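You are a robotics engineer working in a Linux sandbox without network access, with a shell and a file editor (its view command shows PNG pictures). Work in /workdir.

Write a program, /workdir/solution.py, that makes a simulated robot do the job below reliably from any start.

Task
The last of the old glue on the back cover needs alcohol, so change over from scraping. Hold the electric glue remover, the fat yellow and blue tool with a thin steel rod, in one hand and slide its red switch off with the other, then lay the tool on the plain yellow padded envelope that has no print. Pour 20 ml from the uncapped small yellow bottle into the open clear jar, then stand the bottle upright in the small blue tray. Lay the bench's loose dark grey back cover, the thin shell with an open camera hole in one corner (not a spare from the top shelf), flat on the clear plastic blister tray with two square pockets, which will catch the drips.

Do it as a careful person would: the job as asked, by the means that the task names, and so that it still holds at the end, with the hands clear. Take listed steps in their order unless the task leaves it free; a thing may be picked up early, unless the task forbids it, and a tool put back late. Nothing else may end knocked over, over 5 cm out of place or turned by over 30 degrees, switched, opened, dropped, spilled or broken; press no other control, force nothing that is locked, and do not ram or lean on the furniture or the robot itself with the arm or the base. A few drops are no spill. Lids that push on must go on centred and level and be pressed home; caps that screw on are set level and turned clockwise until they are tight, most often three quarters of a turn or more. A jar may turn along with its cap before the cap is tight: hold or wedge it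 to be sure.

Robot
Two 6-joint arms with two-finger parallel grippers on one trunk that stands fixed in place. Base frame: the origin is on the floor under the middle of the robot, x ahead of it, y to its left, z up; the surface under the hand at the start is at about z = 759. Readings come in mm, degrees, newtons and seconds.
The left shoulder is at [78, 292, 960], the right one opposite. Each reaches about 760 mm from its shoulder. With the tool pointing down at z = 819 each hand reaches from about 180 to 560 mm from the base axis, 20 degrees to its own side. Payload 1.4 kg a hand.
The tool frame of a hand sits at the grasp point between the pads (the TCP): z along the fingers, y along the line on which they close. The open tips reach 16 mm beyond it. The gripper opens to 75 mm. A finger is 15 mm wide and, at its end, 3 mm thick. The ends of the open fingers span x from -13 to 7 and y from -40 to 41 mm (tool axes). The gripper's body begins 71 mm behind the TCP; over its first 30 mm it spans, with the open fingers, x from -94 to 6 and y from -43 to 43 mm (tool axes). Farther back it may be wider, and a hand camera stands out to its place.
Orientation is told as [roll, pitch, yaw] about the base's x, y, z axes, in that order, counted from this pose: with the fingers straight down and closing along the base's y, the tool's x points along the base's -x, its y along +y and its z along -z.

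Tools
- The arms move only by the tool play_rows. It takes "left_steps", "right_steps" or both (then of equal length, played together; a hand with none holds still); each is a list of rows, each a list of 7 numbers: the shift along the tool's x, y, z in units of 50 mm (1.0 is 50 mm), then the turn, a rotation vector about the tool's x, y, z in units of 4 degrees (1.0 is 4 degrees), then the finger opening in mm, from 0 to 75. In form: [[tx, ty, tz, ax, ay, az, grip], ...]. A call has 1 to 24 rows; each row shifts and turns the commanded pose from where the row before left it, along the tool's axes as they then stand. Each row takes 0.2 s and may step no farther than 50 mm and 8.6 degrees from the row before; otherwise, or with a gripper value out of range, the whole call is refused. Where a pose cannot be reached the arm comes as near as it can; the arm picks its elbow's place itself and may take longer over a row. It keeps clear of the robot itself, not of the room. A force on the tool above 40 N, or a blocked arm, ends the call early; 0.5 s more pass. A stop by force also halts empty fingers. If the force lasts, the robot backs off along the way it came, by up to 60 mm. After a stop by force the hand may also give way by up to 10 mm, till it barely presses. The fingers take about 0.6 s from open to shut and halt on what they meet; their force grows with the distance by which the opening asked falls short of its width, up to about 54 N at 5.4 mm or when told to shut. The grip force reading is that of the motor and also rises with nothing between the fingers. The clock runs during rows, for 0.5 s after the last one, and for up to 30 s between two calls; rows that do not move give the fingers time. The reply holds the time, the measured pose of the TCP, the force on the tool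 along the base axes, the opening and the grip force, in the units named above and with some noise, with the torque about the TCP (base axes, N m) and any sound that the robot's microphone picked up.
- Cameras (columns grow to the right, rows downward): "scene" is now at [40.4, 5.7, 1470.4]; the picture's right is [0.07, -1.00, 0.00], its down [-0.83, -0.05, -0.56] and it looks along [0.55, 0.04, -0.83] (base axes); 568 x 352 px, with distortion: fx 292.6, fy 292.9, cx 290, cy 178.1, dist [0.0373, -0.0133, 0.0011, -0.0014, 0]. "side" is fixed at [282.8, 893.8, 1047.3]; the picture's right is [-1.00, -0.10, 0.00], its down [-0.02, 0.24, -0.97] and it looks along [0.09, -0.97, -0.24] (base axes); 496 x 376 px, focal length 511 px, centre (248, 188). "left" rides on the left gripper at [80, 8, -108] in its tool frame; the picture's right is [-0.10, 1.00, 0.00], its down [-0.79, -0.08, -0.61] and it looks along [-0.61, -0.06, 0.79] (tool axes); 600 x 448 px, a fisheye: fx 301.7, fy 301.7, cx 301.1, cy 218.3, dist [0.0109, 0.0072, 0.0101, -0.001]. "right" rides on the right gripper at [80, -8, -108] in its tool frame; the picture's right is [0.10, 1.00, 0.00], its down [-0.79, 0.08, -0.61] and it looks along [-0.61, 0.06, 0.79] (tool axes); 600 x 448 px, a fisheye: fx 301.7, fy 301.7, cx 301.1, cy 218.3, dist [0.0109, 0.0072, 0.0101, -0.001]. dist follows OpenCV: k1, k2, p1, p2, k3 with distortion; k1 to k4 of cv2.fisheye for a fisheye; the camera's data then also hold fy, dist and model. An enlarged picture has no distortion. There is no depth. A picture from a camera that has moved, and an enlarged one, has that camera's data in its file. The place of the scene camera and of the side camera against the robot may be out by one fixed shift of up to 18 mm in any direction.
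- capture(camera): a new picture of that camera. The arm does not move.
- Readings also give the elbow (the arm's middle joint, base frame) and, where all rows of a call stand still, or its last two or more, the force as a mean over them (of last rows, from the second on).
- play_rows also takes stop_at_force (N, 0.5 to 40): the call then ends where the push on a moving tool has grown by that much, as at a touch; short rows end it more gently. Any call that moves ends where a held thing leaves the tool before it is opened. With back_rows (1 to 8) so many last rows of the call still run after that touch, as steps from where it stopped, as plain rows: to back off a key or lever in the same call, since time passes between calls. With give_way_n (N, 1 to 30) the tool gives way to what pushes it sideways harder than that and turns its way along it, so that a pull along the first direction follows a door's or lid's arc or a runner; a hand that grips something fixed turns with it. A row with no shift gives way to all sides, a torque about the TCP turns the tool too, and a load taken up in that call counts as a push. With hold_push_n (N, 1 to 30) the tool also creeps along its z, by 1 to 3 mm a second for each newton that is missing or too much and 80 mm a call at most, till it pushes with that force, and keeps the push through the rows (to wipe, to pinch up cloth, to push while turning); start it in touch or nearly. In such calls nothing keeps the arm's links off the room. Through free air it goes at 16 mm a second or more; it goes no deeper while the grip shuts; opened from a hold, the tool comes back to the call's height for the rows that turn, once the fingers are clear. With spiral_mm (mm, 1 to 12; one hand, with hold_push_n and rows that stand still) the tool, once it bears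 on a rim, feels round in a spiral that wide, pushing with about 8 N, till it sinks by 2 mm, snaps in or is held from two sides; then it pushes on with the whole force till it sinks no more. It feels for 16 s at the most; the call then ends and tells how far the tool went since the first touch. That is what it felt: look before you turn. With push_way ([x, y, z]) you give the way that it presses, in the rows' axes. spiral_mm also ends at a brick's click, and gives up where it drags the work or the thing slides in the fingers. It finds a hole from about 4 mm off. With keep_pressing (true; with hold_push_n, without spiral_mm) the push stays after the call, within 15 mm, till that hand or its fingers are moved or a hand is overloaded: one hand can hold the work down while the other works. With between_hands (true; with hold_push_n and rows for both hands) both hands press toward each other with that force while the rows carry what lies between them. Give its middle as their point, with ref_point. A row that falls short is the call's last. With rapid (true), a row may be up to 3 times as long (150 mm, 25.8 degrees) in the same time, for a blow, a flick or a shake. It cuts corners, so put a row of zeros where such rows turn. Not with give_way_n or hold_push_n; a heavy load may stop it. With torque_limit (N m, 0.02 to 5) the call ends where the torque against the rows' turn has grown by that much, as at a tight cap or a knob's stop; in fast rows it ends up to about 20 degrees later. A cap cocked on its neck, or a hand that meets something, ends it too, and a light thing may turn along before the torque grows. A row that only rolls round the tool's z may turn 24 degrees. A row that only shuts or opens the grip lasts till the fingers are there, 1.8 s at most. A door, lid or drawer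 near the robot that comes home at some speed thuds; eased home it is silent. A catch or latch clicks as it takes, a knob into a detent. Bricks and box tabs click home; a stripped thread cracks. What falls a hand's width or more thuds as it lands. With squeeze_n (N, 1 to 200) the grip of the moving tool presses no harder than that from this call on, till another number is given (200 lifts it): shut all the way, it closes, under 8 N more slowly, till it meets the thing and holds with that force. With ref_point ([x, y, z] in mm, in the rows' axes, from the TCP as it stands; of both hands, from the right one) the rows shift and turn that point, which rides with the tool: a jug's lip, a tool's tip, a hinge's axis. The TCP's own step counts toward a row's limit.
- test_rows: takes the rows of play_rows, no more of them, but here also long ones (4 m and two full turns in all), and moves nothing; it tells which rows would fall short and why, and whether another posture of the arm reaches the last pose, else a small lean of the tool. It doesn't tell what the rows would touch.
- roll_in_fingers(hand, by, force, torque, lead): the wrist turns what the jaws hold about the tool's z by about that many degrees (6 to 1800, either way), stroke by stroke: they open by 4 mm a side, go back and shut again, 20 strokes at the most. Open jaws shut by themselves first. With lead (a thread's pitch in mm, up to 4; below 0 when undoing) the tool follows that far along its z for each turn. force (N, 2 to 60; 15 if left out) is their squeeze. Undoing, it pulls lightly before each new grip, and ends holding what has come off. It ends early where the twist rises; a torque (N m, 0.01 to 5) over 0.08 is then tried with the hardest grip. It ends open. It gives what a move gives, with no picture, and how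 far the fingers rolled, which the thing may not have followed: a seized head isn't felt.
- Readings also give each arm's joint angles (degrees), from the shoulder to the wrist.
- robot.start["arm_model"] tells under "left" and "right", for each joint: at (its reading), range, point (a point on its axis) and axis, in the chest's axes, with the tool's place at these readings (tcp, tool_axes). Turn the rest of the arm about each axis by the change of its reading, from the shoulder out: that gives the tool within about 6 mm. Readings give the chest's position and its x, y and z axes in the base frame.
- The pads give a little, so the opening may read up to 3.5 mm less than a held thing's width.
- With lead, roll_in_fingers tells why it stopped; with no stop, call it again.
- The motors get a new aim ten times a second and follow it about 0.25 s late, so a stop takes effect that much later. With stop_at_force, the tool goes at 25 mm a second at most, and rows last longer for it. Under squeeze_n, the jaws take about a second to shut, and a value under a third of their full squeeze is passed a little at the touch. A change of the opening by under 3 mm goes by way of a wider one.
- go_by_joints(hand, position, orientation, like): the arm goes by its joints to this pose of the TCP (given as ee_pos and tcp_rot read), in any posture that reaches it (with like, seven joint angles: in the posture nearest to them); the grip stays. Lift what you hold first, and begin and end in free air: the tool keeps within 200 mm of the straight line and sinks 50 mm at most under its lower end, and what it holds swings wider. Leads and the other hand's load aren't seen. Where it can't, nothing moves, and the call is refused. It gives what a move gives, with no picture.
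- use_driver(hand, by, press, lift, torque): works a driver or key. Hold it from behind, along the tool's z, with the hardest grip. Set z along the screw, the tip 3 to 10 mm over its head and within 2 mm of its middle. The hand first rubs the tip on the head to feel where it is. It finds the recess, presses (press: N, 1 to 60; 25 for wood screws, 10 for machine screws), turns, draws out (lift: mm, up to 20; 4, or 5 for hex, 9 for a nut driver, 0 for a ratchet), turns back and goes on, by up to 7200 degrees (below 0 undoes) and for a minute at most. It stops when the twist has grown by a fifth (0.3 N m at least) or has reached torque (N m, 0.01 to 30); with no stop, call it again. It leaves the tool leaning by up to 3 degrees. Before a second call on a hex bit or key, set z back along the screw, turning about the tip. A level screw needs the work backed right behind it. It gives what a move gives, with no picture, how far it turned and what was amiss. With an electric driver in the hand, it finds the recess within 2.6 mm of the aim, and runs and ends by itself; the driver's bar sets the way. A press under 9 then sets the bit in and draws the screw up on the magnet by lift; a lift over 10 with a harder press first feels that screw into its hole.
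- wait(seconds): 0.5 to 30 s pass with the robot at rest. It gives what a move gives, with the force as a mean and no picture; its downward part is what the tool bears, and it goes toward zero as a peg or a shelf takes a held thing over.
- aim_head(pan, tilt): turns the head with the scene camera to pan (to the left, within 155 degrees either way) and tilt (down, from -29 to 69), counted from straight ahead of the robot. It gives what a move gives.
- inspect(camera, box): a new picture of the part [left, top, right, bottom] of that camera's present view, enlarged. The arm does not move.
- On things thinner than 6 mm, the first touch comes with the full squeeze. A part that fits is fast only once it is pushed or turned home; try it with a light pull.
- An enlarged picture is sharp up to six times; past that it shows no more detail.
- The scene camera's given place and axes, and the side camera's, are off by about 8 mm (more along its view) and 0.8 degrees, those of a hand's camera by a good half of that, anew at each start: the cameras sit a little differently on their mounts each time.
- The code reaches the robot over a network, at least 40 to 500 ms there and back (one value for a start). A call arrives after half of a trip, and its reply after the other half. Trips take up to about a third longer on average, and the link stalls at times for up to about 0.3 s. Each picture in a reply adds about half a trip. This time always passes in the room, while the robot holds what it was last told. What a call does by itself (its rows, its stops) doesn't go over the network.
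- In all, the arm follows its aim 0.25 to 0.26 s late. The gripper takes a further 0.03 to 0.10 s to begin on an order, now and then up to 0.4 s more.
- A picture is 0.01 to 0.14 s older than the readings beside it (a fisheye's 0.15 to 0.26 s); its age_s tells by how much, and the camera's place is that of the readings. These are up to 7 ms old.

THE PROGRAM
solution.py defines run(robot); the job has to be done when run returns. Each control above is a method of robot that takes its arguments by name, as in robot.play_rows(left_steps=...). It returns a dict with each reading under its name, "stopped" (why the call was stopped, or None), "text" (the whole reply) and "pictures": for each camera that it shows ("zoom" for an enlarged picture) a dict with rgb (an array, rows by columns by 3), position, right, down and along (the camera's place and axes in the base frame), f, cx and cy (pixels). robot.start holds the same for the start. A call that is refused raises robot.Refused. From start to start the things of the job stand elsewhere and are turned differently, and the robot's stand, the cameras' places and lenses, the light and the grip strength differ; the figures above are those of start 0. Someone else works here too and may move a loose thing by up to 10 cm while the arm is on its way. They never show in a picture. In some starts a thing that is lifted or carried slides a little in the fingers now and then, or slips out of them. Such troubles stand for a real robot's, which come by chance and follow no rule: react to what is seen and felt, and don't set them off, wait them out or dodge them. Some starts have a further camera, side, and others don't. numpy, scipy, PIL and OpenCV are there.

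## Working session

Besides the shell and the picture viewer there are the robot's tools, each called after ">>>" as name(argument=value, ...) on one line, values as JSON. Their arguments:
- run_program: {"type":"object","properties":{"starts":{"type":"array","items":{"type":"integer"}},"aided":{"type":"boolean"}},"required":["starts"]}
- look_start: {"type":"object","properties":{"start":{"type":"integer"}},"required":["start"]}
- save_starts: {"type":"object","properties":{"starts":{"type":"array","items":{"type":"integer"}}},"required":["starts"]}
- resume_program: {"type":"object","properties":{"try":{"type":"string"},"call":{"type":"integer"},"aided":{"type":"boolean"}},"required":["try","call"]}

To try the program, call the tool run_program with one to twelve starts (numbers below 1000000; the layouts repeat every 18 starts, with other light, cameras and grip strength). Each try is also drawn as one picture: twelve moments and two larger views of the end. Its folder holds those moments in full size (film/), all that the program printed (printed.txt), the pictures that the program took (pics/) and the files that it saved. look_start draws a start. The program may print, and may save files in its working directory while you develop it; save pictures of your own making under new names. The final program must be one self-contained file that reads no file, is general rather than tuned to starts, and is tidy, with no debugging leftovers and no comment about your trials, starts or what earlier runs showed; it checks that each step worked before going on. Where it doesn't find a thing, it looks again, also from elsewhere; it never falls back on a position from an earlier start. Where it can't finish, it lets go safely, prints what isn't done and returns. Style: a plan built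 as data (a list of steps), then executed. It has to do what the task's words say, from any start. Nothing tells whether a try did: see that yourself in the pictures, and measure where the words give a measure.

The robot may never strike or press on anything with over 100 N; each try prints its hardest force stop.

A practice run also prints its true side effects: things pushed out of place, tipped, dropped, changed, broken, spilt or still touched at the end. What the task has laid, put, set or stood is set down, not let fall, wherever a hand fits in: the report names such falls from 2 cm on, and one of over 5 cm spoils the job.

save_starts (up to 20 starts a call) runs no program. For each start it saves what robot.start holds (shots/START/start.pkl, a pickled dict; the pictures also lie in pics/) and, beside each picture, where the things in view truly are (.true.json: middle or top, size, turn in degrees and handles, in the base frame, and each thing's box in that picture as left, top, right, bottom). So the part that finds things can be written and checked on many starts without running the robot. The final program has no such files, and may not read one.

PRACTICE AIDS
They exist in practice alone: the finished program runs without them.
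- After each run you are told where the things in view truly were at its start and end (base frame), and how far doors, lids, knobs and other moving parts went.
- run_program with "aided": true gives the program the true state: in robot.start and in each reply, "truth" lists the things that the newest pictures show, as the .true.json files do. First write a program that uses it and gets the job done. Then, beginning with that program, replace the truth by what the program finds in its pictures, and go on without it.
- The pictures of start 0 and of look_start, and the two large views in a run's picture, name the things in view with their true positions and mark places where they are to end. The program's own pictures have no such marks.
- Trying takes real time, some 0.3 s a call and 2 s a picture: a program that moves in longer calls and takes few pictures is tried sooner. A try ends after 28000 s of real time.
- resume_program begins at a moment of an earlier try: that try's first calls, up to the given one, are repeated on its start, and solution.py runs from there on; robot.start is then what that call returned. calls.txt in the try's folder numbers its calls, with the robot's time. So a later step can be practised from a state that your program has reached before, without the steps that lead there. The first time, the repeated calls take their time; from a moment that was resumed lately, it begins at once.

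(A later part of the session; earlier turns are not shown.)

```bash
cd /workdir/dev; cat e_job.py
```

```text
# ---------------------------------------------------------------- how each thing is handled

ROUND = [turn(z=yaw) for yaw in range(0, 360, 10)]
OBSTACLES = ("jar", "bottle", "tray", "cap", "tool")
Handling = namedtuple("Handling", "grips opening width near")
HANDLING = {    # the TCP's poses in the thing's frame, best first; opening before and in the grip; height of last look
    "tool": Handling([shift(-28, 0, 20) @ downward(0, lean) for lean in (35, 30, 25, 40, 20, 45)], 52, 35, 28),
    "bottle": Handling([shift(z=53) @ downward(0, -33)], 75, 35, 35),
    "cover": Handling([shift(17, 51) @ downward(yaw, lean) @ shift(z=-16) for lean in (0, 12, -12, 24, -24)
                       for yaw in (90, -90)], 58, 38, 22),
}
Support = namedtuple("Support", "rests leeway")
SUPPORTS = {    # the poses in which a thing may lie on it, best first; how far off the middle (x, y) it may end
    "envelope": Support([turn(z=way + skew) @ shift(-12, 0, 3) for skew in (0, 15, -15) for way in (90, -90)],
                        (25, 50)),
    "tray": Support([shift(z=2) @ pose for pose in ROUND], (21, 9)),
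    "blister": Support([turn(z=way + skew) @ shift(z=4) for skew in (0, 10, -10) for way in (0, 180)], (16, 20)),
}
SWITCH_FRONT, SWITCH_BACK, SWITCH_TRAVEL = 4.0, -4.0, 6.0       # along the glue remover, while it is on
LAMP = (-36.5, 0, 25)
POURS = [(way, spin) for spin in (40, -40, 25, -25, 0) for way in range(0, 360, 15)]
POUR_TILTS = (0, 45, 70, 95)
MOUTH = np.array([0.0, 0.0, 95.0])      # of the bottle
SWELL = 0.6                             # ml by which the stirred surface reads too high while the stream runs


def pouring(way, spin, tilt):
    """The bottle's pose in the jar's frame, tilted with its lip so far short of the middle as the stream carries."""
    lip = SHAPES["jar"].height + np.interp(tilt, (0, 30, 45, 60, 85), (125, 100, 72, 46, 24))
    return turn(z=way) @ shift(-13, 0, lip) @ turn(y=tilt) @ shift(-9) @ shift(*-MOUTH) @ turn(z=180 + spin)


def halfway(vantage, goal):
    """A pose on the way down from the vantage to the goal."""
    return shift(*0.55 * (place(vantage) - place(goal))[:2], 68) @ goal


def gaps_between(first, second):
    """For each pose of the first set of spheres, the least gap to any pose of the second."""
    (centres, radii), (others, sizes) = first, second
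    gaps = cdist(centres.reshape(-1, 3), others.reshape(-1, 3)) - np.tile(sizes, len(others))
    return (gaps.min(1).reshape(len(centres), -1) - radii).min(1)


# ---------------------------------------------------------------- moving and looking

class Bench:
    """Knows where the things are, finds them, and moves the hands among them."""

    def __init__(self, robot):
        self.link = Link(robot)
        self.arms = [Arm(self.link, name) for name in ("left", "right")]
        self.cameras = {arm: Camera(self.link, arm.name, robot.start["pictures"][arm.name], arm) for arm in self.arms}
        self.scene = None
        self.things, self.shapes = {}, dict(SHAPES)     # by name: its pose, and what it looks like at present
        self.missing, self.fallen = set(), set()        # names of what was searched for in vain, or left the hand
        self.held = self.hand = self.seat = None        # what is held, by which arm, and its pose in the tool frame

    def other(self, arm):
        return self.arms[arm is self.arms[0]]

    def bulk(self, arm, opened=False):
        """The hand and what it holds, as rows of x, y, z, radius in the tool frame; opened, as when it lets go."""
        if arm is not self.hand:
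            return hand_spheres(arm.opening, arm.side)
        points, handling = carry(self.seat, SHAPES[self.held].bulk), HANDLING[self.held]
        hand = hand_spheres(handling.opening if opened else handling.width, arm.side)
        return np.vstack([hand, np.c_[points, np.zeros(len(points))]])

    def gaps(self, name, spheres):
        """For each pose of the spheres, the least gap to the thing."""
        (centres, radii), foot = spheres, place(self.things[name])
        out = norm(centres[..., :2] - foot[:2], axis=-1) - self.shapes[name].radius
        up = centres[..., 2] - foot[2] - self.shapes[name].height
        return (np.where((out > 0) & (up > 0), np.hypot(out, up), np.maximum(out, up)) - radii).min(1)

    def room(self, arm, spheres, spare=None):
        """For each pose of the arm's spheres, the least gap to the things; one to the robot itself counts double."""
        names = set(OBSTACLES) & set(self.things) - {spare, self.held}
        return np.min([2 * arm.body_gaps(spheres)] + [self.gaps(name, spheres) for name in names], 0)

    def ease(self, arm, ways, spare=None, opened=False):
        """For each way (a row of poses): 1 if it is well within reach and clear of things, below 0 if it is not."""
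        poses = np.reshape(ways, (-1, 4, 4))
        room = self.room(arm, arm.spheres(poses, self.bulk(arm, opened)), spare)
        return np.minimum(arm.slack(poses) / 12, room / 30).reshape(len(ways), -1).min(1).clip(max=1)

    def access(self, arm, goals, name):
        """The ease of coming down on each of the goals at the thing."""
        return self.ease(arm, [[goal, shift(z=50) @ goal] for goal in goals], name, opened=True)

    def among_best(self, arm, goal, goals, name):
        ease = self.access(arm, [goal, *goals], name)
        return ease[0] > min(ease.max() - 0.2, 0.7)

    def choose(self, arm, goals, name):
        """The index of the best goal at the thing; of many, one that leaves the wrist near its middle."""
        ease = self.access(arm, goals, name)
        if ease.max() < -0.2:
            del self.things[name]
            raise Trouble(f"there is no clear way to the {name} within reach")
        cost = abs(arm.joints(np.array(goals))[:, 3:]).max(1) if len(goals) > 12 else 20 * np.arange(len(goals))
        return (ease - cost / 1000).argmax()

    def travel(self, arm, goal):
        """Go up (and out, if the robot's body is near), across above the things, and down to the goal."""
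        own, other = self.bulk(arm), self.other(arm)
        step, routes = 25 if arm is self.hand else 40, []
        heights = (130, 170, 210, 90, 0) if norm(place(goal) - place(arm.aim)) > 90 else (0, 130)
        for out, height in product((0, 70), heights):
            tops = [shift(out, 0, max(0, TABLE + height - (carry(pose, own[:, :3])[:, 2] - own[:, 3]).min())) @ pose
                    for pose in (arm.aim, goal)]
            stops = [arm.aim] + [top for top, end in zip(tops, (arm.aim, goal)) if not np.allclose(top, end)] + [goal]
            route = [pose for start, end in zip(stops, stops[1:]) for pose in arm.arc(start, end, step)]
            spheres = arm.spheres(np.array(route), own)
            beside = gaps_between(spheres, other.spheres(other.pose[None], self.bulk(other)))
            routes.append((min(self.room(arm, spheres).min(), beside.min() - 10, 30) - out / 20, route))
        if not arm.follow(max(routes, key=lambda item: item[0])[1]):
            raise Trouble(f"the {arm.name} arm was stopped on its way")

    def park(self, *arms):
        for arm in arms:
            goal = shift(260, 470 * arm.side, 985) @ downward(10 * arm.side)
            if norm(place(goal) - place(arm.aim)) > 20:
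                self.travel(arm, goal)

    def blockers(self, arm, load=True):
        """What hides a part of the hand camera's picture, as groups of points in the tool frame."""
        fingers = hand_spheres(arm.width, arm.side)[:4 * len(FINGER), :3]
        groups = [fingers[fingers[:, 1] * s > 0] for s in (-1, 1)]
        groups.append(np.array([(x, y, -70) for x in (6, -94) for y in (-43, 43)], float))
        return groups + ([carry(self.seat, SHAPES[self.held].points)] if load and arm is self.hand else [])

    def view(self, arm, points, margin, load=True):
        view = self.cameras[arm].view(points, margin)
        for group in self.blockers(arm, load):
            view.hide(carry(arm.pose, group))
        return view

    def outline(self, name):
        return carry(self.things[name], self.shapes[name].points)

    def prepare(self):
        """Move the hands out of the picture, find where their cameras sit by the fingers, and find the things."""
        self.park(*self.arms)
        for arm, camera in self.cameras.items():
            shape, view = fingertips(arm.width), camera.view(carry(arm.pose, area(130, 130, 0)))
            seen = shape.fit(view, arm.pose, (4, 4, 4, 0.4, 0.4, 0.4))
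            if shape.merit(view, seen) > 0.75:
                camera.seat = inv(seen) @ camera.pose
        self.link.call("aim_head", pan=0, tilt=58)
        self.scene = Camera(self.link, "scene", self.link.call("capture", camera="scene")["pictures"]["scene"])
        self.scene.view(area(200, 700, TABLE, 380))
        self.survey(list(SHAPES))

    def match(self, name, view, *search, floor=(TABLE, 60)):
        """The thing's best pose in the view, its merit and its shape; a fallen glue remover may lie any way up."""
        shapes = TOOL_SHAPES.values() if name == "tool" and name in self.fallen else [self.shapes[name]]
        return max(((*shape.find(view, *search, floor=floor), shape) for shape in shapes), key=lambda item: item[1])

    def survey(self, names):
        """Look for the things on the whole bench with the scene camera."""
        view = stitched([self.scene.view(area(330, 390, TABLE, x, y)) for x in (310, 620) for y in (-340, 20, 380)])
        for name in SHAPES:
            if name in names:
                pose, merit, shape = self.match(name, view, shift(450, 30, TABLE), (320, 500), 180, (0,))
                if merit > 0.5:
                    self.things[name], self.shapes[name] = view.at_height(pose, TABLE), shape
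            if name in ("envelope", "tool") and name in self.things and name != self.held:
                view.hide(self.outline(name))

    def sweep(self, name):
        """Look for the thing on the whole bench with the cameras of the free hands."""
        for arm in (arm for arm in self.arms if arm is not self.hand):
            self.park(self.other(arm))
            for x, y in ((330, 330), (480, 330), (480, 80), (330, 80)):
                self.travel(arm, shift(x, y * arm.side, 990) @ downward(0, -15))
                self.things[name] = shift(x, y * arm.side, TABLE)
                if self.spot(arm, name, 170, least=0.75):
                    return self.park(arm)
                del self.things[name]
        self.missing.add(name)

    def need(self, *names):
        """Search for those of the things whose place is not known."""
        for name in names:
            if name not in self.things and name not in self.missing:
                self.park(*self.arms)
                self.survey([name])
                if name not in self.things:
                    self.sweep(name)
            if name not in self.things:
                raise Trouble(f"the {name} is not to be seen")

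    def spot(self, arm, name, reach, swing=180, least=0.65, behind=None):
        """Look for the thing from where the hand is, and note where it stands.

        A thing that is partly behind another one does not show its height and tilt well, so these are kept.
        """
        view = self.view(arm, self.outline(name), reach)
        if behind not in (None, self.held):
            view.hide(self.outline(behind))
        floor = (self.things[name][2, 3], 30) if behind else (TABLE, 60)
        pose, merit, shape = self.match(name, view, self.things[name], reach, swing, floor=floor)
        if merit < least or pose[2, 2] < 0.95 or abs(pose[2, 3] - TABLE) > 45:
            return False
        if behind and merit < 0.9:
            pose = view.at_height(pose, floor[0])
        elif merit > 0.75 and not behind:
            pose = arm.level_by(pose)
        self.things[name], self.shapes[name] = upright(pose), shape
        return True

    def vantages(self, arm, name, goal):
        """Poses above the goal from which the hand's camera sees the whole thing at a slant, best first."""
        back, aside, camera = unit(goal[:3, 0] * [1, 1, 0]), goal[:3, 1], self.cameras[arm]
        poses = np.array([shift(*x * back + y * aside + [0, 0, up]) @ goal @ turn(y=nod)
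                          for up in (90, 130) for nod in (0, -20, 20) for x in (0, 50, -50, 100)
                          for y in (0, 60, -60, 110, -110, 160, -160)])
        seen = camera.share_seen(poses, self.outline(name), self.blockers(arm)).clip(max=0.92)
        slant = norm(unit(place(poses @ camera.seat) - place(self.things[name]))[:, :2], axis=1).clip(max=0.35)
        lowest = arm.spheres(poses, self.bulk(arm))[0][..., 2].min(1)
        far = norm(place(poses) - place(goal), axis=1) + 200 * norm(poses[:, :3, 2] - goal[:3, 2], axis=1)
        ways_down = [[halfway(pose, goal)] for pose in poses]
        ease = np.minimum(self.ease(arm, poses[:, None]), self.ease(arm, ways_down, name)).clip(max=0.7)
        score = 3 * seen + 1.5 * slant + 2 * ease + ramp(lowest - TABLE, 0, 110) - far / 600
        return poses[np.argsort(-score)]

    def look(self, arm, name, goal):
        """Find the thing with the hand's camera: nearby, farther around, then from elsewhere.

        Where the hand will come near the jar, the jar's place is measured too.
        """
        vantages = self.vantages(arm, name, goal)
        elsewhere = vantages[norm(place(vantages) - place(vantages[0]), axis=1) > 70]
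        for vantage in (vantages[0], elsewhere[0]):
            self.travel(arm, vantage)
            if self.spot(arm, name, 45) or self.spot(arm, name, 130):
                hand = arm.spheres(goal[None], self.bulk(arm))
                if name != "jar" and "jar" in self.things and self.gaps("jar", hand)[0] < 90:
                    self.spot(arm, "jar", 60, least=0.7, behind=name)
                return
        del self.things[name]
        raise Trouble(f"the {name} is not where it was seen")

    def check_hold(self):
        """Measure how the held thing sits in the fingers; raises where it has left them."""
        arm, name, shape = self.hand, self.held, SHAPES[self.held]
        guess = arm.pose @ self.seat
        if abs(arm.width - HANDLING[name].width) > 12:
            self.things[name] = put(upright(guess), [*place(guess)[:2], TABLE])
            self.held = self.hand = None
            self.fallen.add(name)
            arm.grip(75)
            raise Trouble(f"the {name} is not in the hand")
        if name == "bottle":    # seen from its mouth, before the fingers; only the outline's size tells how far it is
            view, depths = self.cameras[arm].view(carry(guess, shape.points), 15), (-10, 0, 10)
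        else:
            view, depths = self.view(arm, carry(guess, shape.points), 15, load=False), (0,)
        ray = unit(place(guess) - place(view.pose))
        fits = [shape.fit(view, shift(*ray * depth) @ guess, (4, 4, 4, 5, 5, 5)) for depth in depths]
        if max(shape.rank(view, pose) for pose in fits) < 1.1:
< truncated lines 265-338 >
...       for _ in range(6):
            merits = self.grip_merits(name, target)
            arm, index = max(merits, key=merits.get)
            self.park(self.other(arm))
            arm.opening, grip = HANDLING[name].opening, HANDLING[name].grips[index]
            expected = self.stances(name)[self.choose(arm, self.stances(name) @ grip, name)]
            self.look(arm, name, expected @ grip)
            found, merits = inv(expected) @ self.like(name, expected), self.grip_merits(name, target)
            if self.shapes[name] is not SHAPES[name]:
                self.roll_back(arm, grip)
            elif (norm(place(found)) < 45 and abs(heading(found)) < 20
                  and merits[arm, index] > max(merits.values()) - 0.4
                  and self.among_best(arm, expected @ found @ grip, self.stances(name) @ grip, name)):
                self.tried[name, arm, index] += 1
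                return arm, grip, expected
        raise Trouble(f"the {name} does not lie ready to be taken")

    def take(self, name, target):
        """Pick the thing up so that it can later be set down on the target."""
        self.need(name, target, *["jar"] * (name == "bottle"))
        near, (arm, grip, stance) = HANDLING[name].near, self.approach(name, target)
        for up, reach in ((70, 25), (near, 12)):
            for _ in range(3):
                stance = self.like(name, stance)
                arm.settle(shift(z=up) @ stance @ grip, 2.5, 25)
                if not (self.spot(arm, name, reach, 10) or up > near and self.spot(arm, name, 110, 20)):
                    raise Trouble(f"the {name} is no longer where it was seen")
                if norm(place(self.things[name]) - place(stance)) < 20:
                    break
        stance = self.like(name, stance)
        arm.settle(shift(z=near - 6) @ stance @ grip)
        if not (arm.lower(stance @ grip) < 14 if name == "cover" else arm.settle(stance @ grip, 1.5, 8)):
            arm.move(shift(z=70) @ arm.aim)
            raise Trouble(f"the fingers did not get round the {name}")
        self.held, self.hand, self.seat = name, arm, inv(arm.pose) @ stance
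        self.fallen.discard(name)
        arm.grip(0)
        for up, step in ((25, 6), (50, 15)):
            arm.move(shift(z=up) @ arm.aim, step)
            self.check_hold()

    def roll_back(self, arm, grip):
        """Nudge the glue remover, which lies on its side, with the shut fingers so that its switch comes up."""
        def tip(y, z):
            return self.things["tool"] @ put(grip, (-20, y, z)) @ shift(z=-16)
        arm.settle(tip(0, 80), 3, 25)
        self.spot(arm, "tool", 20, 10)
        way = np.sign(next(roll for roll, shape in TOOL_SHAPES.items() if shape is self.shapes["tool"]))
        arm.grip(0)
        for y, z in ((-31, 50), (-31, 22), (4, 22), (-6, 70)):
            arm.settle(tip(way * y, z), 2, 6)
        self.things["tool"] = self.things["tool"] @ shift(y=20 * way)

    def lay(self, name, target):
        """Set the held thing down on the target, let go, and see that it lies there."""
        self.need(target)
        arm, support = self.hand, SUPPORTS[target]

        def goals():
            return [self.things[target] @ rest @ inv(self.seat) for rest in support.rests]

        def astray(pose):
            return (abs(place(inv(self.things[target]) @ pose)[:2]) > support.leeway).any()
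        for _ in range(3):
            expected = goals()[self.choose(arm, goals(), target)]
            self.look(arm, target, expected)
            index = np.argmin([norm(turning(inv(expected) @ goal)) for goal in goals()])
            goal = goals()[index]
            if norm(place(goal) - place(expected)) < 50 and self.among_best(arm, goal, goals(), target):
                break
        for aside in (True, False):
            self.travel(arm, halfway(arm.pose, goals()[index]) if aside else shift(z=48) @ goals()[index])
            self.check_hold()
            self.spot(arm, target, 20, 10, 0.55, behind=name)
        arm.settle(shift(z=38) @ goals()[index], 2)
        height = arm.lower(goals()[index])
        self.spot(arm, target, 12, 10, 0.55, behind=name)
        if abs(height) > DEEPEST or astray(arm.pose @ self.seat):
            arm.move(shift(z=60) @ arm.aim)
            raise Trouble(f"the {name} did not come to rest on the {target}")
        self.let_go()
        if not self.spot(arm, name, 25, 20):
            self.look(arm, name, shift(z=-60) @ arm.aim)
        self.things[target][2, 3] = self.things[name][2, 3] - support.rests[0][2, 3]
        if not self.spot(arm, target, 30, 10, 0.6, behind=name):
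            self.spot(arm, target, 120, behind=name)
        if astray(self.things[name]):
            raise Trouble(f"the {name} does not lie well on the {target}")

    def let_go(self):
        arm, name = self.hand, self.held
        self.things[name] = upright(arm.pose @ self.seat)
        self.held = self.hand = None
        arm.grip(min(arm.width + 8, 75))
        arm.grip(HANDLING[name].opening)
        arm.move(shift(z=30) @ arm.aim, 8)
        arm.move(shift(z=55) @ arm.aim)

    def meeting(self, holder, pusher):
        """Where to hold the glue remover, and the pusher's pose in its frame with the tip at the switch."""
        lean = np.clip(85 - np.degrees(np.arccos(-self.seat[2, 2])), 45, 62)
        pushes = [shift(SWITCH_FRONT, 0, 25) @ turn(y=lean) @ downward(yaw) @ shift(3, 0, -16) for yaw in (90, -90)]
        options = [(shift(x, y, z) @ turn(z=yaw), push) for z in (910, 940) for x in (400, 360, 440)
                   for y in (0, 60, -60) for yaw in range(-120, 121, 15) for push in pushes]
        holding = self.ease(holder, [[spot @ inv(self.seat)] for spot, _ in options])
        pushing = self.ease(pusher, [[spot @ shift(x, 0, z) @ push for x, z in ((-15, 0), (60, 60))]
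                                     for spot, push in options])
        return options[np.minimum(holding, pushing).argmax()]

    def see_switch(self, pusher, tool, reach):
        """The held glue remover's pose as the pusher sees it, and whether its switch is off (None if hidden)."""
        shape = SHAPES["tool"]
        view = self.view(pusher, carry(tool, shape.points), reach)
        tool, merit = shape.find(view, tool, reach, 15)
        if merit < 0.4:
            raise Trouble("the glue remover is not to be seen in the other hand")
        slot = np.arange(-16, 8, 0.2)
        points = np.stack([np.c_[slot, np.full((len(slot), 2), (y, 27.5))] for y in (-1.5, 0, 1.5)])
        red = slot[view.sample(tint(view.rgb, "red"), view.pixels(carry(tool, points))).mean(0) > 0.5]
        return tool, red.min() < SWITCH_BACK - 0.75 * SWITCH_TRAVEL if len(red) > 12 else None

    def lamp_lit(self, pusher, tool):
        """Whether the glue remover's lamp, a white spot in a faint green glow, shows."""
        view = self.view(pusher, carry(tool, SHAPES["tool"].points), 15)
        red, green, blue = cv2.split(view.rgb)
        white = ramp(np.minimum(red, blue), 0.55, 0.7)
        glow = ramp(green - np.maximum(red, blue), 0.02, 0.06) * ramp(green, 0.35, 0.25)
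        both = cv2.GaussianBlur(white, (0, 0), 4) * cv2.GaussianBlur(glow, (0, 0), 4)
        around = np.vstack([ring(radius, 0) for radius in range(1, 22)]) + LAMP
        return view.sample(both, view.pixels(carry(tool, around))).max() > 0.02

    def switch_off(self):
        """Slide the held glue remover's switch back with the shut fingers of the other hand."""
        holder, pusher = self.hand, self.other(self.hand)
        spot, push = self.meeting(holder, pusher)
        self.travel(holder, spot @ inv(self.seat))
        self.check_hold()
        holder.settle(spot @ inv(self.seat), 3)
        pusher.opening, tool = 0.0, holder.pose @ self.seat
        self.travel(pusher, tool @ shift(70, 0, 70) @ push)
        try:
            for effort in (1, 2, 3, None):
                for x, z, reach in ((40, 40, 40), (20, 20, 15)):
                    pusher.settle(tool @ shift(x, 0, z) @ push, 2.5)
                    tool, off = self.see_switch(pusher, tool, reach)
                if off:
                    return
                if effort:
                    self.stroke(pusher, tool, push, effort)
            raise Trouble("the switch stays on")
        finally:
            pusher.move(tool @ shift(80, 0, 70) @ push)
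            pusher.opening = 75.0
            self.park(pusher)

    def stroke(self, pusher, tool, push, effort):
        """Set the fingertip down before the switch, draw it backward until the lamp goes out, and lift it off.

        Both arms give way under the push, so the way that is asked is far longer than the switch's.
        """
        seat, start = inv(self.hand.pose) @ tool, shift(x=7) @ push
        pusher.settle(tool @ shift(z=14) @ start)
        pusher.lower(tool @ start, 1 + 2 * effort)
        for drawn in range(6, 66, 6):
            ahead, astray, _ = place(inv(self.hand.pose @ seat) @ pusher.pose) - place(start)
            dark = drawn >= 21 * effort and not self.lamp_lit(pusher, self.hand.pose @ seat)
            pusher.move(tool @ shift(-6, np.clip(-0.7 * astray, -4, 4)) @ inv(tool) @ pusher.aim, 2)
            if dark or ahead < -34:
                break
        pusher.move(tool @ shift(0.5 * drawn, 0, 16) @ inv(tool) @ pusher.aim, 8)

    def pour_places(self, arm, watcher):
        """The best way to tilt the bottle, and the best pose for the other hand to watch the jar from."""
        jar, eye = self.things["jar"], self.cameras[watcher].seat
        ways = np.array([[jar @ pouring(*pour, tilt) @ inv(self.seat) for tilt in POUR_TILTS] for pour in POURS])
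        clear = self.gaps("jar", arm.spheres(ways.reshape(-1, 4, 4), self.bulk(arm))).reshape(len(ways), -1).min(1)
        merits = np.minimum(self.ease(arm, ways, "jar"), clear / 14) + 0.6 * self.cameras[arm].share_seen(
            ways[:, 2], self.outline("jar"), self.blockers(arm))
        options = []
        for far in (330, 400, 470):
            posts = np.array([jar @ shift(z=30) @ downward(yaw, lean) @ shift(*-place(eye @ shift(z=far)))
                              for lean in (24, 16) for yaw in range(0, 360, 15)])
            posts = posts[np.argsort(-watcher.slack(posts))[:16]]
            sight = np.array([(*place(eye @ shift(z=depth)), 8) for depth in np.arange(150, far - 45, 20)])
            centres, radii = watcher.spheres(posts, np.vstack([self.bulk(watcher), sight]))
            ease = np.minimum(watcher.slack(posts) / 8, self.room(watcher, (centres, radii), "jar") / 20).clip(max=1)
            for index in np.argsort(-merits)[:12]:
                apart = gaps_between((centres, radii), arm.spheres(ways[index], self.bulk(arm)))
                scores = merits[index] + np.minimum(ease, apart / 50) - far / 2000 - 0.1 * (posts[:, 2, 2] < -0.94)
                options.append((scores.max(), POURS[index], posts[scores.argmax()]))
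        return max(options, key=lambda item: item[0])[1:]

    def watch(self, watcher, post):
        """Bring the free hand's camera to the post and set a gauge up on the jar."""
        for up in (0, 25, -20):
            self.travel(watcher, shift(z=up) @ post)
            view = self.view(watcher, np.vstack([self.outline("jar") + [0, 0, z] for z in (-50, 50)]), 80)
            jar, merit = self.shapes["jar"].find(view, self.things["jar"], 130, depths=np.linspace(-0.32, 0.32, 9))
            if merit > 0.6:
                return Gauge(self.cameras[watcher], jar)
        raise Trouble("the jar is not to be seen from the side")

    def pour(self, amount):
        """Pour so many ml from the held bottle into the jar, while the other hand's camera watches the level."""
        self.need("jar")
        arm, watcher = self.hand, self.other(self.hand)

        def goal(tilt):
            return self.things["jar"] @ pouring(*way, tilt) @ inv(self.seat)
        way, post = self.pour_places(arm, watcher)
        self.look(arm, "jar", shift(z=-60) @ goal(0))
        self.check_hold()
        way, post = self.pour_places(arm, watcher)
        self.travel(arm, shift(z=25) @ goal(25))
        try:
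            self.meter(self.watch(watcher, post), goal, amount)
        finally:
            self.park(watcher)

    def meter(self, gauge, goal, amount):
        """Tilt the bottle little by little until the amount is in the jar; goal gives the hand's pose for a tilt."""
        arm, tilt, marks = self.hand, 25.0, []

        def tilt_by(angle, step):
            nonlocal tilt
            stops = tilt + np.linspace(0, angle, int(abs(angle) / step) + 2)[1:]
            path, tilt = [goal(stop) @ inv(goal(tilt)) @ arm.aim for stop in stops], tilt + angle
            return arm.follow(path)

        def measure():
            """How much is still to be poured, and how fast it flows."""
            marks.append((self.link.reading["t"], tilt, gauge.read()))
            self.shapes["jar"] = jar_shape(ring(JAR_RADIUS, gauge.level))
            (then, _, before), (now, _, volume) = marks[-2:][0], marks[-1]
            self.first_volumes = [*self.first_volumes, volume][:5]
            return amount + np.median(self.first_volumes) - volume, (volume - before) / max(now - then, 1)

        def advance(left):
            """Tilt on; as long as nothing flows, with the lip brought over the jar afresh, at first in wide steps."""
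            nonlocal tilt
            if not any(at > tilt - 11 and volume < marks[-1][2] - 1.5 for _, at, volume in marks):
                self.check_hold()
                if not (self.spot(arm, "jar", 15, least=0.6) or tilt > 60 or self.spot(arm, "jar", 60)):
                    raise Trouble("the jar is not to be seen under the bottle")
                if tilt < 68:
                    tilt += np.interp(tilt, (45, 65), (10, 5))
                    arm.settle(goal(tilt), 2.5, 8, 3)
                    return True
                gap = carry(goal(tilt) @ self.seat, MOUTH) - carry(arm.pose @ self.seat, MOUTH)
                if norm(gap) > 3:
                    arm.move(shift(*0.6 * gap.clip(-10, 10)) @ arm.aim, 4)
            return tilt_by(np.clip(left / 7, 0.5, 1.5), 2)

        try:
            left, rate = measure()
            for _ in range(4):
                while left + SWELL > 1.2 * rate:
                    if rate > left / 12 + 0.1:
                        self.link.call("wait", seconds=0.5)
                    elif tilt > 115 or not advance(left):
                        raise Trouble(f"only {amount - left:.0f} ml could be poured")
                    left, rate = measure()
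                tilt_by(-14, 6)
                self.link.call("wait", seconds=2)
                left, rate = measure()[0], 0.0
                if left < 1.2:
                    break
                tilt_by(11, 3)
        finally:
            if self.held:
                tilt_by(-tilt, 7)
        print(f"{'Done' if abs(left) < 4 else 'Not done exactly'}: {amount - left:.1f} of {amount} ml poured")
```

```bash
cd /workdir/dev; sed -n 263,340p e_job.py; cat f_plan.py; ls runs/016_start42 ../runs/016_start42 2>/dev/null | head -30
```

```text
        fits = [shape.fit(view, shift(*ray * depth) @ guess, (4, 4, 4, 5, 5, 5)) for depth in depths]
        if max(shape.rank(view, pose) for pose in fits) < 1.1:
            fits.append(shape.find(view, guess, 25, 20)[0])
        pose = max(fits, key=lambda pose: shape.rank(view, pose))
        if shape.merit(view, pose) > 0.6:
            self.seat = inv(arm.pose) @ pose


class Gauge:
    """Reads the level in the jar from the side, through the camera of a hand at rest."""
    shape, arc = jar_shape(front_arc(28.05, 3)), dotted(front_arc(JAR_RADIUS, 0))

    def __init__(self, camera, jar):
        eye = place(inv(jar) @ camera.pose)
        self.camera, self.jar = camera, jar @ turn(z=np.degrees(np.arctan2(eye[1], eye[0])))
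        self.level, self.sharpness = FIRST_LEVEL, 1.0

    def track(self, view):
        """Follow the jar as the hand creeps; its double wall allows near misses, so start afresh when in doubt."""
        jar, ray = self.shape.fit(view, self.jar, (1, 1, 1, 0.2, 0.2, 0.1), 1.0), place(self.jar) - place(view.pose)
        if self.shape.sharpness(view, jar) < 0.85 * self.sharpness:
            starts = [shift(*ray * depth) @ self.jar @ shift(0, y, z)
                      for depth in (-0.04, 0, 0.04) for y in (-1, 1) for z in (-2, 0, 2)]
            jar = max((self.shape.fit(view, start, (30, 30, 20, 3, 3, 0.1), 1.5) for start in starts),
                      key=lambda pose: self.shape.sharpness(view, pose))
            self.sharpness = max(self.shape.sharpness(view, jar), 0.4)
        return jar

    def read(self):
        """The volume in ml up to the clearest level line on the jar's near wall."""
        for _ in range(3):
            view = self.camera.view(carry(self.jar, self.shape.points), 10)
            jar, heights = self.track(view), np.arange(self.level - 2.5, 54, 0.1)
            dots = np.vstack([self.arc + [0, 0, z, 0, 0, 0] for z in heights])
            strength = view.profiles(np.c_[carry(jar, dots[:, :3]), dots[:, 3:] @ jar[:3, :3].T], np.zeros(1))[0]
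            strength = strength.reshape(len(heights), -1).mean(1)
            if min(strength.max(), self.shape.sharpness(view, jar)) > 0.3:
                top = (strength - 0.85 * strength.max()).clip(min=0) * (abs(heights - heights[strength.argmax()]) < 0.7)
                self.jar, self.level = jar, top @ heights / top.sum()
                return np.pi * JAR_RADIUS ** 2 * self.level / 1000
        raise Trouble("the level in the jar cannot be read")


# ---------------------------------------------------------------- the steps

class Job(Bench):
    def __init__(self, robot):
        super().__init__(robot)
        self.tried = Counter()          # how often each grip of each thing was tried
        self.first_volumes = []         # read in the jar before any pouring

    def stances(self, name):
        """The poses that the thing may be taken to have: a round one has many."""
        return self.things[name] @ np.array(ROUND[:1] if SHAPES[name].turns else ROUND)

    def like(self, name, expected):
        """The thing's pose; if it is round, turned as expected."""
        return self.things[name] if SHAPES[name].turns else put(expected, place(self.things[name]))

    def grip_merits(self, name, target):
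        """For each arm and grip: how well the thing can be taken and used with it, even if it nods in the fingers."""
        uses = [[[shift(z=up) @ pose for up in (0, 50)] for pose in poses]
                for poses in (self.stances(name), [self.things[target] @ rest for rest in SUPPORTS[target].rests])]
        if name == "bottle":
            uses.append([[self.things["jar"] @ pouring(*pour, tilt) for tilt in POUR_TILTS] for pour in POURS])
        merits = {}
        for index, grip in enumerate(HANDLING[name].grips):
            for arm in self.arms:
                ease = [np.mean([self.ease(arm, np.array(ways) @ grip @ turn(y=nod), name) for nod in (-7, 0, 7)], 0)
                        .max() for ways in uses]
                merits[arm, index] = min(ease) + sum(ease) / 4 - index / 40 - 0.3 * self.tried[name, arm, index]
        return merits

    def approach(self, name, target):
        """Choose arm and grip, and look at the thing from above. Returns them with the thing's pose."""
        for _ in range(6):
            merits = self.grip_merits(name, target)
            arm, index = max(merits, key=merits.get)

    def clear_away(self):
        """Set down what is still held on a free spot, and take the hands out of the way."""
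        if self.held:
            arm, name = self.hand, self.held
            self.park(self.other(arm))
            poses = [put(self.things[name], [*place(self.things[name])[:2], TABLE]) @ pose for pose in ROUND]
            goals = [pose @ inv(self.seat) for pose in (poses[:1] if SHAPES[name].turns else poses)]
            goal = goals[self.ease(arm, [[goal] for goal in goals]).argmax()]
            self.travel(arm, shift(z=50) @ goal)
            arm.lower(shift(z=-15) @ goal)
            self.let_go()
        self.park(*self.arms)


# ---------------------------------------------------------------- the plan

Step = namedtuple("Step", "text holding action arguments")
TOOL, BOTTLE, COVER = ("tool", "envelope"), ("bottle", "tray"), ("cover", "blister")    # a thing and where it goes
PLAN = [
    Step("find the things", None, Job.prepare, ()),
    Step("slide the glue remover's switch off", TOOL, Job.switch_off, ()),
    Step("lay the glue remover on the envelope", TOOL, Job.lay, TOOL),
    Step("pour 20 ml into the jar", BOTTLE, Job.pour, (20,)),
    Step("stand the bottle in the blue tray", BOTTLE, Job.lay, BOTTLE),
    Step("lay the back cover on the blister tray", COVER, Job.lay, COVER),
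    Step("take the hands clear", None, Job.clear_away, ()),
]
ATTEMPTS = 6


def carry_out(job, step):
    """Do the step, first picking up what it needs in the hand; returns None, or why it could not be done.

    Where it keeps failing, the thing is put back and taken afresh.
    """
    for attempt in range(ATTEMPTS):
        try:
            if step.holding and (job.held != step.holding[0] or attempt in (2, 4)):
                if job.held:
                    job.clear_away()
                job.take(*step.holding)
            return step.action(job, *step.arguments)
        except (Trouble, LookupError, ValueError, cv2.error) as trouble:    # the latter from a useless picture
            reason = str(trouble) or type(trouble).__name__
    return reason


def run(robot):
    job = Job(robot)
    for step in PLAN:
        reason = carry_out(job, step)
        if reason:
            print(f"Not done: {step.text} ({reason})")
../runs/016_start42:
calls.txt
film
film.png
log.pkl
log.txt
pics
printed.txt
solution.py
v003_fingers.jpg
v004_fingers.jpg
v013_blister.jpg
v013_bottle.jpg
v013_cap.jpg
v013_cover.jpg
v013_envelope.jpg
v013_jar.jpg
v013_tool.jpg
v013_tray.jpg
v015_tool.jpg
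v016_jar.jpg
v021_tool.jpg
v024_tool.jpg
v034_tool.jpg
v038_tool-115.jpg
v038_tool-65.jpg
v038_tool.jpg
v038_tool115.jpg
v038_tool180.jpg
v038_tool65.jpg
```

```bash
cd /workdir/dev; cat a_geom.py b_arm.py d_shapes.py
```

```text
from collections import Counter, namedtuple
from itertools import product

import cv2
import numpy as np
from scipy.spatial import ConvexHull
from scipy.spatial.distance import cdist
from scipy.spatial.transform import Rotation

TABLE = 759.0


class Trouble(Exception):
    """A step cannot be finished."""


# ---------------------------------------------------------------- poses (4 x 4, mm and degrees)

def shift(x=0.0, y=0.0, z=0.0):
    pose = np.eye(4)
    pose[:3, 3] = x, y, z
    return pose


def turn(x=0.0, y=0.0, z=0.0):
    pose = np.eye(4)
    pose[:3, :3] = cv2.Rodrigues(np.radians([x, y, z]))[0]
    return pose


def place(pose):
    return pose[..., :3, 3]


def turning(pose):
    return Rotation.from_matrix(pose[:3, :3]).as_rotvec(degrees=True)


def heading(pose):
    return np.degrees(np.arctan2(pose[1, 0], pose[0, 0]))


def carry(pose, points):
    return np.asarray(points, float) @ np.swapaxes(pose[..., :3, :3], -1, -2) + (
        place(pose) if pose.ndim == 2 else place(pose)[:, None])


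def put(pose, point):
    """The same orientation at another place."""
    return shift(*(np.asarray(point) - place(pose))) @ pose


def upright(pose):
    return shift(*place(pose)) @ turn(z=heading(pose))


def unit(vectors):
    return vectors / (np.linalg.norm(vectors, axis=-1, keepdims=True) + 1e-9)


def straight(start, end, step=20.0, swing=6.0):
    """Poses along the straight way from start to end, without the start."""
    way, angle = place(end) - place(start), turning(inv(start) @ end)
    count = int(np.ceil(max(np.linalg.norm(way) / step, np.linalg.norm(angle) / swing, 1e-6)))
    return [shift(*way * k) @ start @ turn(*angle * k) for k in np.arange(1, count + 1) / count]


def downward(yaw=0.0, lean=0.0):
    """Fingers down, leaning toward the yaw direction; a negative lean lifts the camera."""
    return turn(z=yaw) @ turn(y=-lean) @ DOWN


inv, norm = np.linalg.inv, np.linalg.norm
DOWN = np.diag([-1.0, 1.0, -1.0, 1.0])


# ---------------------------------------------------------------- arms

UPPER_ARM, FOREARM, CRANK, WRIST_LINK = 264.0, 252.2, 13.76, 74.0
WRIST = np.array([-44.0, 0.0, -166.4])      # where the last two joint axes meet, tool frame
LIMITS = np.array([(-80, -40, 26, -85, -76, -115), (80, 120, 168, 85, 76, 115)])
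PLATFORM_FRONT, PLATFORM_TOP = 172.0, 872.0    # with the margin that the arms keep from it
DEEPEST = 28.0                              # how far below its expected height a surface is felt for
FINGER = np.array([(5, 16, 3), (-6, 16, 3), (-20, -3, 6), (-35, -22, 9), (-48, -35, 16), (-60, -45, 20),
                   (-77, -52, 25), (-94, -55, 26), (-94, -68, 26), (-44, -68, 26), (6, -68, 26),
                   (6, -55, 26), (6, -38, 17), (6, -18, 8), (6, 0, 5)], float)    # x, z, thickness


def hand_spheres(opening, side):
    """The gripper as rows of x, y, z, radius in the tool frame."""
    rows = [(x, s * (opening / 2 + t * outer), z, 0) for x, z, t in FINGER for s in (-1, 1) for outer in (0, 1)]
    rows += [(x, y, z, 0) for x in (6, -19, -44, -69, -94) for y in (-43, -21, 0, 21, 43) for z in (-72, -90)]
    rows += [(-44, 0, -105, 31), (-44, 0, -135, 31), (-44, 0, -166, 42), (-84, 0, -100, 16),
             (80, 8 * side, -108, 18), (50, 6 * side, -110, 8), (20, 4 * side, -112, 8)]
    return np.array(rows, float)


class Arm:
    def __init__(self, link, name):
        self.link, self.name = link, name
        self.side = 1 if name == "left" else -1
        self.shoulder = np.array(link.reading["chest position"]) + [60, 300 * self.side, 0]
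        self.bias = np.eye(4)                # the hand's true turn against its reading, as the camera shows it
        self.aim = self.pose
        self.opening = 75.0

    @property
    def pose(self):
        reading = self.link.reading
        roll, pitch, yaw = reading[self.name + "_tcp_rot"]
        return shift(*reading[self.name + "_ee_pos"]) @ turn(z=yaw) @ turn(y=pitch) @ turn(x=roll) @ DOWN @ self.bias

    @property
    def width(self):
        return self.link.reading[self.name + "_gripper_width"]

    def level_by(self, seen):
        """Correct the hand's tilt by a thing that is known to stand level; returns the thing's corrected pose."""
        before = self.pose
        correction = inv(before) @ put(turn(*np.degrees(np.cross(seen[:3, 2], [0, 0, 1]))) @ before, place(before))
        self.bias, self.aim = self.bias @ correction, self.aim @ correction
        return upright(self.pose @ inv(before) @ seen)

    def joints(self, poses):
        """Joint angles with the elbow up: azimuth, shoulder, elbow, wrist pitch, wrist swing, roll."""
        poses = poses @ inv(self.bias)
        x, z = poses[..., :3, 0], poses[..., :3, 2]
        way = place(poses) + poses[..., :3, :3] @ WRIST - self.shoulder
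        out = unit(way * [1, 1, 0])
        across = np.cross([0, 0, 1], out)
        pitch = np.arctan2((z * out).sum(-1), z[..., 2]) % (2 * np.pi)
        swing = np.arcsin(np.clip((z * across).sum(-1), -1, 1))
        plain = np.cos(pitch)[..., None] * out - np.sin(pitch)[..., None] * [0, 0, 1]
        roll = np.arctan2((np.cross(plain, x) * z).sum(-1), (plain * x).sum(-1))
        reach = (way * out).sum(-1) - 20 - WRIST_LINK * np.sin(pitch)
        rise = way[..., 2] - WRIST_LINK * np.cos(pitch)
        bend = np.arccos(np.clip((reach ** 2 + rise ** 2 - UPPER_ARM ** 2 - FOREARM ** 2)
                                 / (2 * UPPER_ARM * FOREARM), -1, 1))
        upper = np.arctan2(reach, rise) - np.arctan2(FOREARM * np.sin(bend), UPPER_ARM + FOREARM * np.cos(bend))
        elbow = bend + np.radians(CRANK)
        azimuth = np.arctan2(out[..., 1], out[..., 0])
        return np.degrees(np.stack([azimuth, upper, elbow, pitch - upper - elbow, swing, roll], -1))

    def forward(self, q):
        pose = shift(*self.shoulder) @ turn(z=q[0]) @ shift(x=20) @ turn(y=q[1]) @ shift(z=UPPER_ARM)
        pose = pose @ turn(y=q[2] - CRANK) @ shift(z=FOREARM) @ turn(y=q[3] + CRANK) @ shift(z=WRIST_LINK)
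        return pose @ turn(x=-q[4]) @ turn(z=q[5]) @ shift(*-WRIST) @ self.bias

    def slack(self, poses):
        """Degrees left to the nearest joint limit; those of a nearly straight elbow give little reach."""
        q = self.joints(np.asarray(poses))
        return np.minimum((q - LIMITS[0]) * [1, 1, 0.5, 1, 1, 1], LIMITS[1] - q).min(-1)

    def spheres(self, poses, own):
        """Centres (poses x n x 3) and radii of the hand's own spheres, followed by five for the forearm."""
        q = np.radians(self.joints(poses))
        out = np.stack([np.cos(q[:, 0]), np.sin(q[:, 0]), 0 * q[:, 0]], -1)

        def along(angle):
            return np.sin(angle)[:, None] * out + np.cos(angle)[:, None] * [0, 0, 1]
        elbow = self.shoulder + 20 * out + UPPER_ARM * along(q[:, 1])
        fore = FOREARM * along(q[:, 1] + q[:, 2] - np.radians(CRANK))
        links = np.stack([elbow + k * fore for k in (0, 0.25, 0.5, 0.75, 1)], 1)
        return np.concatenate([carry(poses, own[:, :3]), links], 1), np.r_[own[:, 3], [50] * 5]

    def body_gaps(self, spheres):
        """For each pose of the spheres, the least gap from hand and load to the robot's platform or the upper arm."""
        centres, radii, upper = spheres[0][:, :-5], spheres[1][:-5], spheres[0][:, -5:-4] - self.shoulder
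        platform = np.maximum(centres[..., 0] - PLATFORM_FRONT, centres[..., 2] - PLATFORM_TOP)
        share = ((centres - self.shoulder) * upper).sum(-1, keepdims=True) / (upper ** 2).sum(-1, keepdims=True)
        beside = norm(centres - self.shoulder - share.clip(0, 1) * upper, axis=-1) - 73
        return (np.minimum(platform, beside) - radii).min(1)

    def arc(self, start, end, step):
        """Poses along the way by joints from start to end, without the start."""
        first, last = np.clip(self.joints(np.array([start, end])), *LIMITS)
        count = int(max(norm(place(end) - place(start)) / step, abs(last - first).max() / step * 5)) + 1
        return [self.forward(first + (last - first) * k / count) for k in range(1, count + 1)]

    def follow(self, path, opening=None, **options):
        """Play the poses, one a row. Returns False where the arm was stopped or fell short."""
        if opening is not None:
            self.opening = float(opening)
        path = [pose for before, after in zip([self.aim, *path], path) for pose in straight(before, after, 48, 8.4)]
        for first in range(0, len(path), 24):
            rows = []
            for pose in path[first:first + 24]:
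                step, self.aim = self.bias @ inv(self.aim) @ pose @ inv(self.bias), pose
                rows.append([*map(float, place(step) / 50), *map(float, turning(step) / 4), self.opening])
            reply = self.link.call("play_rows", **{self.name + "_steps": rows}, **options)
            if reply["stopped"] or "short" in reply["text"]:
                self.aim = self.pose
                return False
        return True

    def move(self, goal, step=20.0, **options):
        return self.follow(straight(self.aim, goal, step, step / 3), **options)

    def grip(self, opening, **options):
        self.follow([self.aim] * 3, opening, **options)

    def toward(self, goal, share):
        """The aim that takes the hand this share of the way from where it reads to the goal."""
        gap, angle = place(goal) - place(self.pose), turning(goal @ inv(self.pose))
        return put(turn(*share * angle) @ self.aim, place(self.aim) + share * gap)

    def settle(self, goal, within=1.5, step=15.0, tries=6):
        """Go to the goal and take out what the soft joints leave between it and the reading."""
        for _ in range(tries):
            if norm(place(goal) - place(self.pose)) < within and norm(turning(goal @ inv(self.pose))) < 0.6 * within:
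                break
            if not self.move(self.toward(goal, 0.9), step) or norm(place(self.aim) - place(self.pose)) > 22:
                break
        return norm(place(goal) - place(self.pose)) < 3 * within + 2

    def lower(self, goal, press=4.0):
        """Sink in short steps until the hand rests on something; returns how far above the goal that is.

        It rests when so many mm of asked way are lost. Sticking joints lose some too, so it takes more at the
        outset and high above the goal.
        """
        height, lost, moving = self.pose[2, 3] - goal[2, 3], 0.0, False
        for _ in range(40):
            if height < -DEEPEST or lost >= (press + np.clip(0.7 * (height - 3), 0, 15) if moving else 22):
                break
            step, aim = np.clip(height / 2.5, 2.0, 10.0), self.toward(goal, 0.6 * (height > 3))
            if not self.move(shift(z=self.aim[2, 3] - aim[2, 3] - step) @ aim, 6):
                break
            sunk = height - (self.pose[2, 3] - goal[2, 3])
            height, moving = height - sunk, moving or sunk > 0.6 * step
            lost = lost + step - sunk if sunk < 0.4 * step else 0.0
        return height


class Link:
    """The robot and its newest readings."""

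    def __init__(self, robot):
        self.robot, self.reading = robot, dict(robot.start)

    def call(self, control, **arguments):
        try:
            reply = getattr(self.robot, control)(**arguments)
        except self.robot.Refused as refusal:
            raise Trouble(f"{control} was refused: {refusal}")
        self.reading.update(reply)
        return reply


def girdle(x, scale=1.0):
    """The glue remover's cross-section at x; its rod points along +x."""
    circle = ring(1.0, 0.0)[:, :2]
    section = np.sign(circle) * abs(circle) ** 0.7 * [17.7, 12.3] * scale
    return np.c_[np.full(len(section), x), section[:, 0], section[:, 1] + 12.5]


def fingertips(opening):
    """The outline of both fingers as the hand's own camera sees it, tool frame."""
    inner = np.array([(-35.6, 0, -22), (-26.4, 0, -6), (-20.4, 0, 3), (-14, 0, 10), (-8.6, 0, 16), (-6, 0, 17),
                      (-1.5, 0, 17)])
    outer = np.array([(6, 0.9, 11.3), (6, 2.4, 6.3), (6, 4.3, -5), (6, 6, -14.3), (6, 13.3, -31.7)])
    return Shape(0, 0, 0, lines=[(line + [0, opening / 2, 0]) * [1, s, 1] for line in (inner, outer) for s in (-1, 1)])


def front_arc(radius, z):
    """The part of a ring that faces +x."""
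    angles = np.radians(np.arange(-70, 71, 5))
    return np.c_[radius * np.cos(angles), radius * np.sin(angles), np.full(len(angles), z)]


def jar_shape(line):
    """The clear jar, with one more line that shows in it."""
    wall = [ring(27.6, 0), ring(30, 3.5), ring(30, 46), ring(27.9, 53), ring(27.9, 64)]
    return Shape(30, 64, 0, lines=[ring(27.9, 64), ring(25.8, 64), line], solids=[np.vstack(wall)])


def tool_shape(roll):
    """The glue remover as it lies when rolled about its rod; at 0 the switch is on top."""
    own = shift(z=-carry(turn(x=roll), girdle(0) - [0, 0, 12.5])[:, 2].min()) @ turn(x=roll) @ shift(z=-12.5)
    body = [girdle(x, scale) for x, scale in ((-50.5, 0.25), (-48, 0.66), (-43, 0.93), (-36, 1),
                                              (36, 1), (43, 0.93), (48, 0.78), (50.5, 0.59))]
    slot = [rounded(16.4, 9.3, 0.5, 25, -4.1), [(-14, -7.3, 24.5), (7, -7.3, 24.5)]]
    skin = dotted(girdle(0))
    skin = skin[carry(turn(x=roll), skin[:, 3:])[:, 1] < -0.7, :3]
    blue, yellow = skin[:, 1] < -9, (skin[:, 1] > 6) | (skin[:, 1] > -6) & (skin[:, 2] < 12)
    zones = [("blue", 1, skin[blue], (-10, -3, 4)), ("yellow", 1.5, skin[yellow], (-41, -10, -3, 4)),
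             ("pale", 1, skin, (12, 20, 28, 36))]
    return Shape(55, 36 if roll % 180 else 25, 360, lines=[] if roll else slot,
                 bands=[carry(own, line) for line in [girdle(x) for x in (-36, -13.8, 7, 39)] + slot * bool(roll)],
                 solids=[carry(own, np.vstack(body))], extra=[carry(own, (x, 0, 12.5)) for x in (70, 85, 100, 113)],
                 patches=[(colour, weight, carry(own, np.vstack([part + [x, 0, 0] for x in xs])))
                          for colour, weight, part, xs in zones if len(part)])


JAR_RADIUS, FIRST_LEVEL = 28.17, 26.5       # of the liquid in the jar
TOOL_SHAPES = {roll: tool_shape(roll) for roll in (0, 65, -65, 115, -115, 180)}
SHAPES = {
    "envelope": Shape(98, 3, 180, lines=[rounded(92, 172, 1, 2), rounded(80, 159.5, 4, 3.5)],
                      patches=[("yellow", 1, area(80, 160, 2)), ("yellow", -1, rounded(104, 184, 4, 2))]),
    "cover": Shape(87, 2, 360, lines=[rounded(73, 158, 9, 1.5), rounded(28.3, 39.5, 7, 1.5, -16.3, 52.7)],
                   patches=[("slate", 0.4, area(62, 100, 2, 0, -22)), ("slate", -0.1, area(18, 28, 2, -16, 53))]),
    "blister": Shape(100, 4, 360, lines=[rounded(102.6, 169.5, 7, 1), rounded(94, 160.7, 8, 1),
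                                         rounded(87.4, 154, 9, 2.2), rounded(14.4, 14.4, 7.2, 3, -29.4, -65.3),
                                         rounded(33.5, 30.2, 3, 0.6, 4, 35.5), rounded(31.8, 31.6, 3, 0.6, 6, -23.7)],
                     patches=[("glint", 0.5, rounded(72, 130, 5, 3))]),
    "tray": Shape(49, 12, 180, lines=[rounded(80, 56, 6, 12), rounded(74, 50, 3, 12)],
                  patches=[("blue", 1, area(70, 46, 8)), ("blue", -0.5, rounded(100, 76, 10, 8))]),
    "jar": jar_shape(ring(JAR_RADIUS, FIRST_LEVEL)),
    "bottle": Shape(18, 95, 0, lines=[ring(8.6, 95)], solids=[np.vstack([ring(17.5, 0), ring(18, 66), ring(14.5, 72)])],
                    patches=[("yellow", 1, ring(15, 10)), ("yellow", 1, ring(15, 65))]),
    "cap": Shape(13, 49, 0, solids=[np.vstack([ring(13, 0), ring(13, 22)])],
                 patches=[("dark", 1, ring(7, 12)), ("dark", -1, ring(36, 12))]),
    "tool": TOOL_SHAPES[0],
}
```

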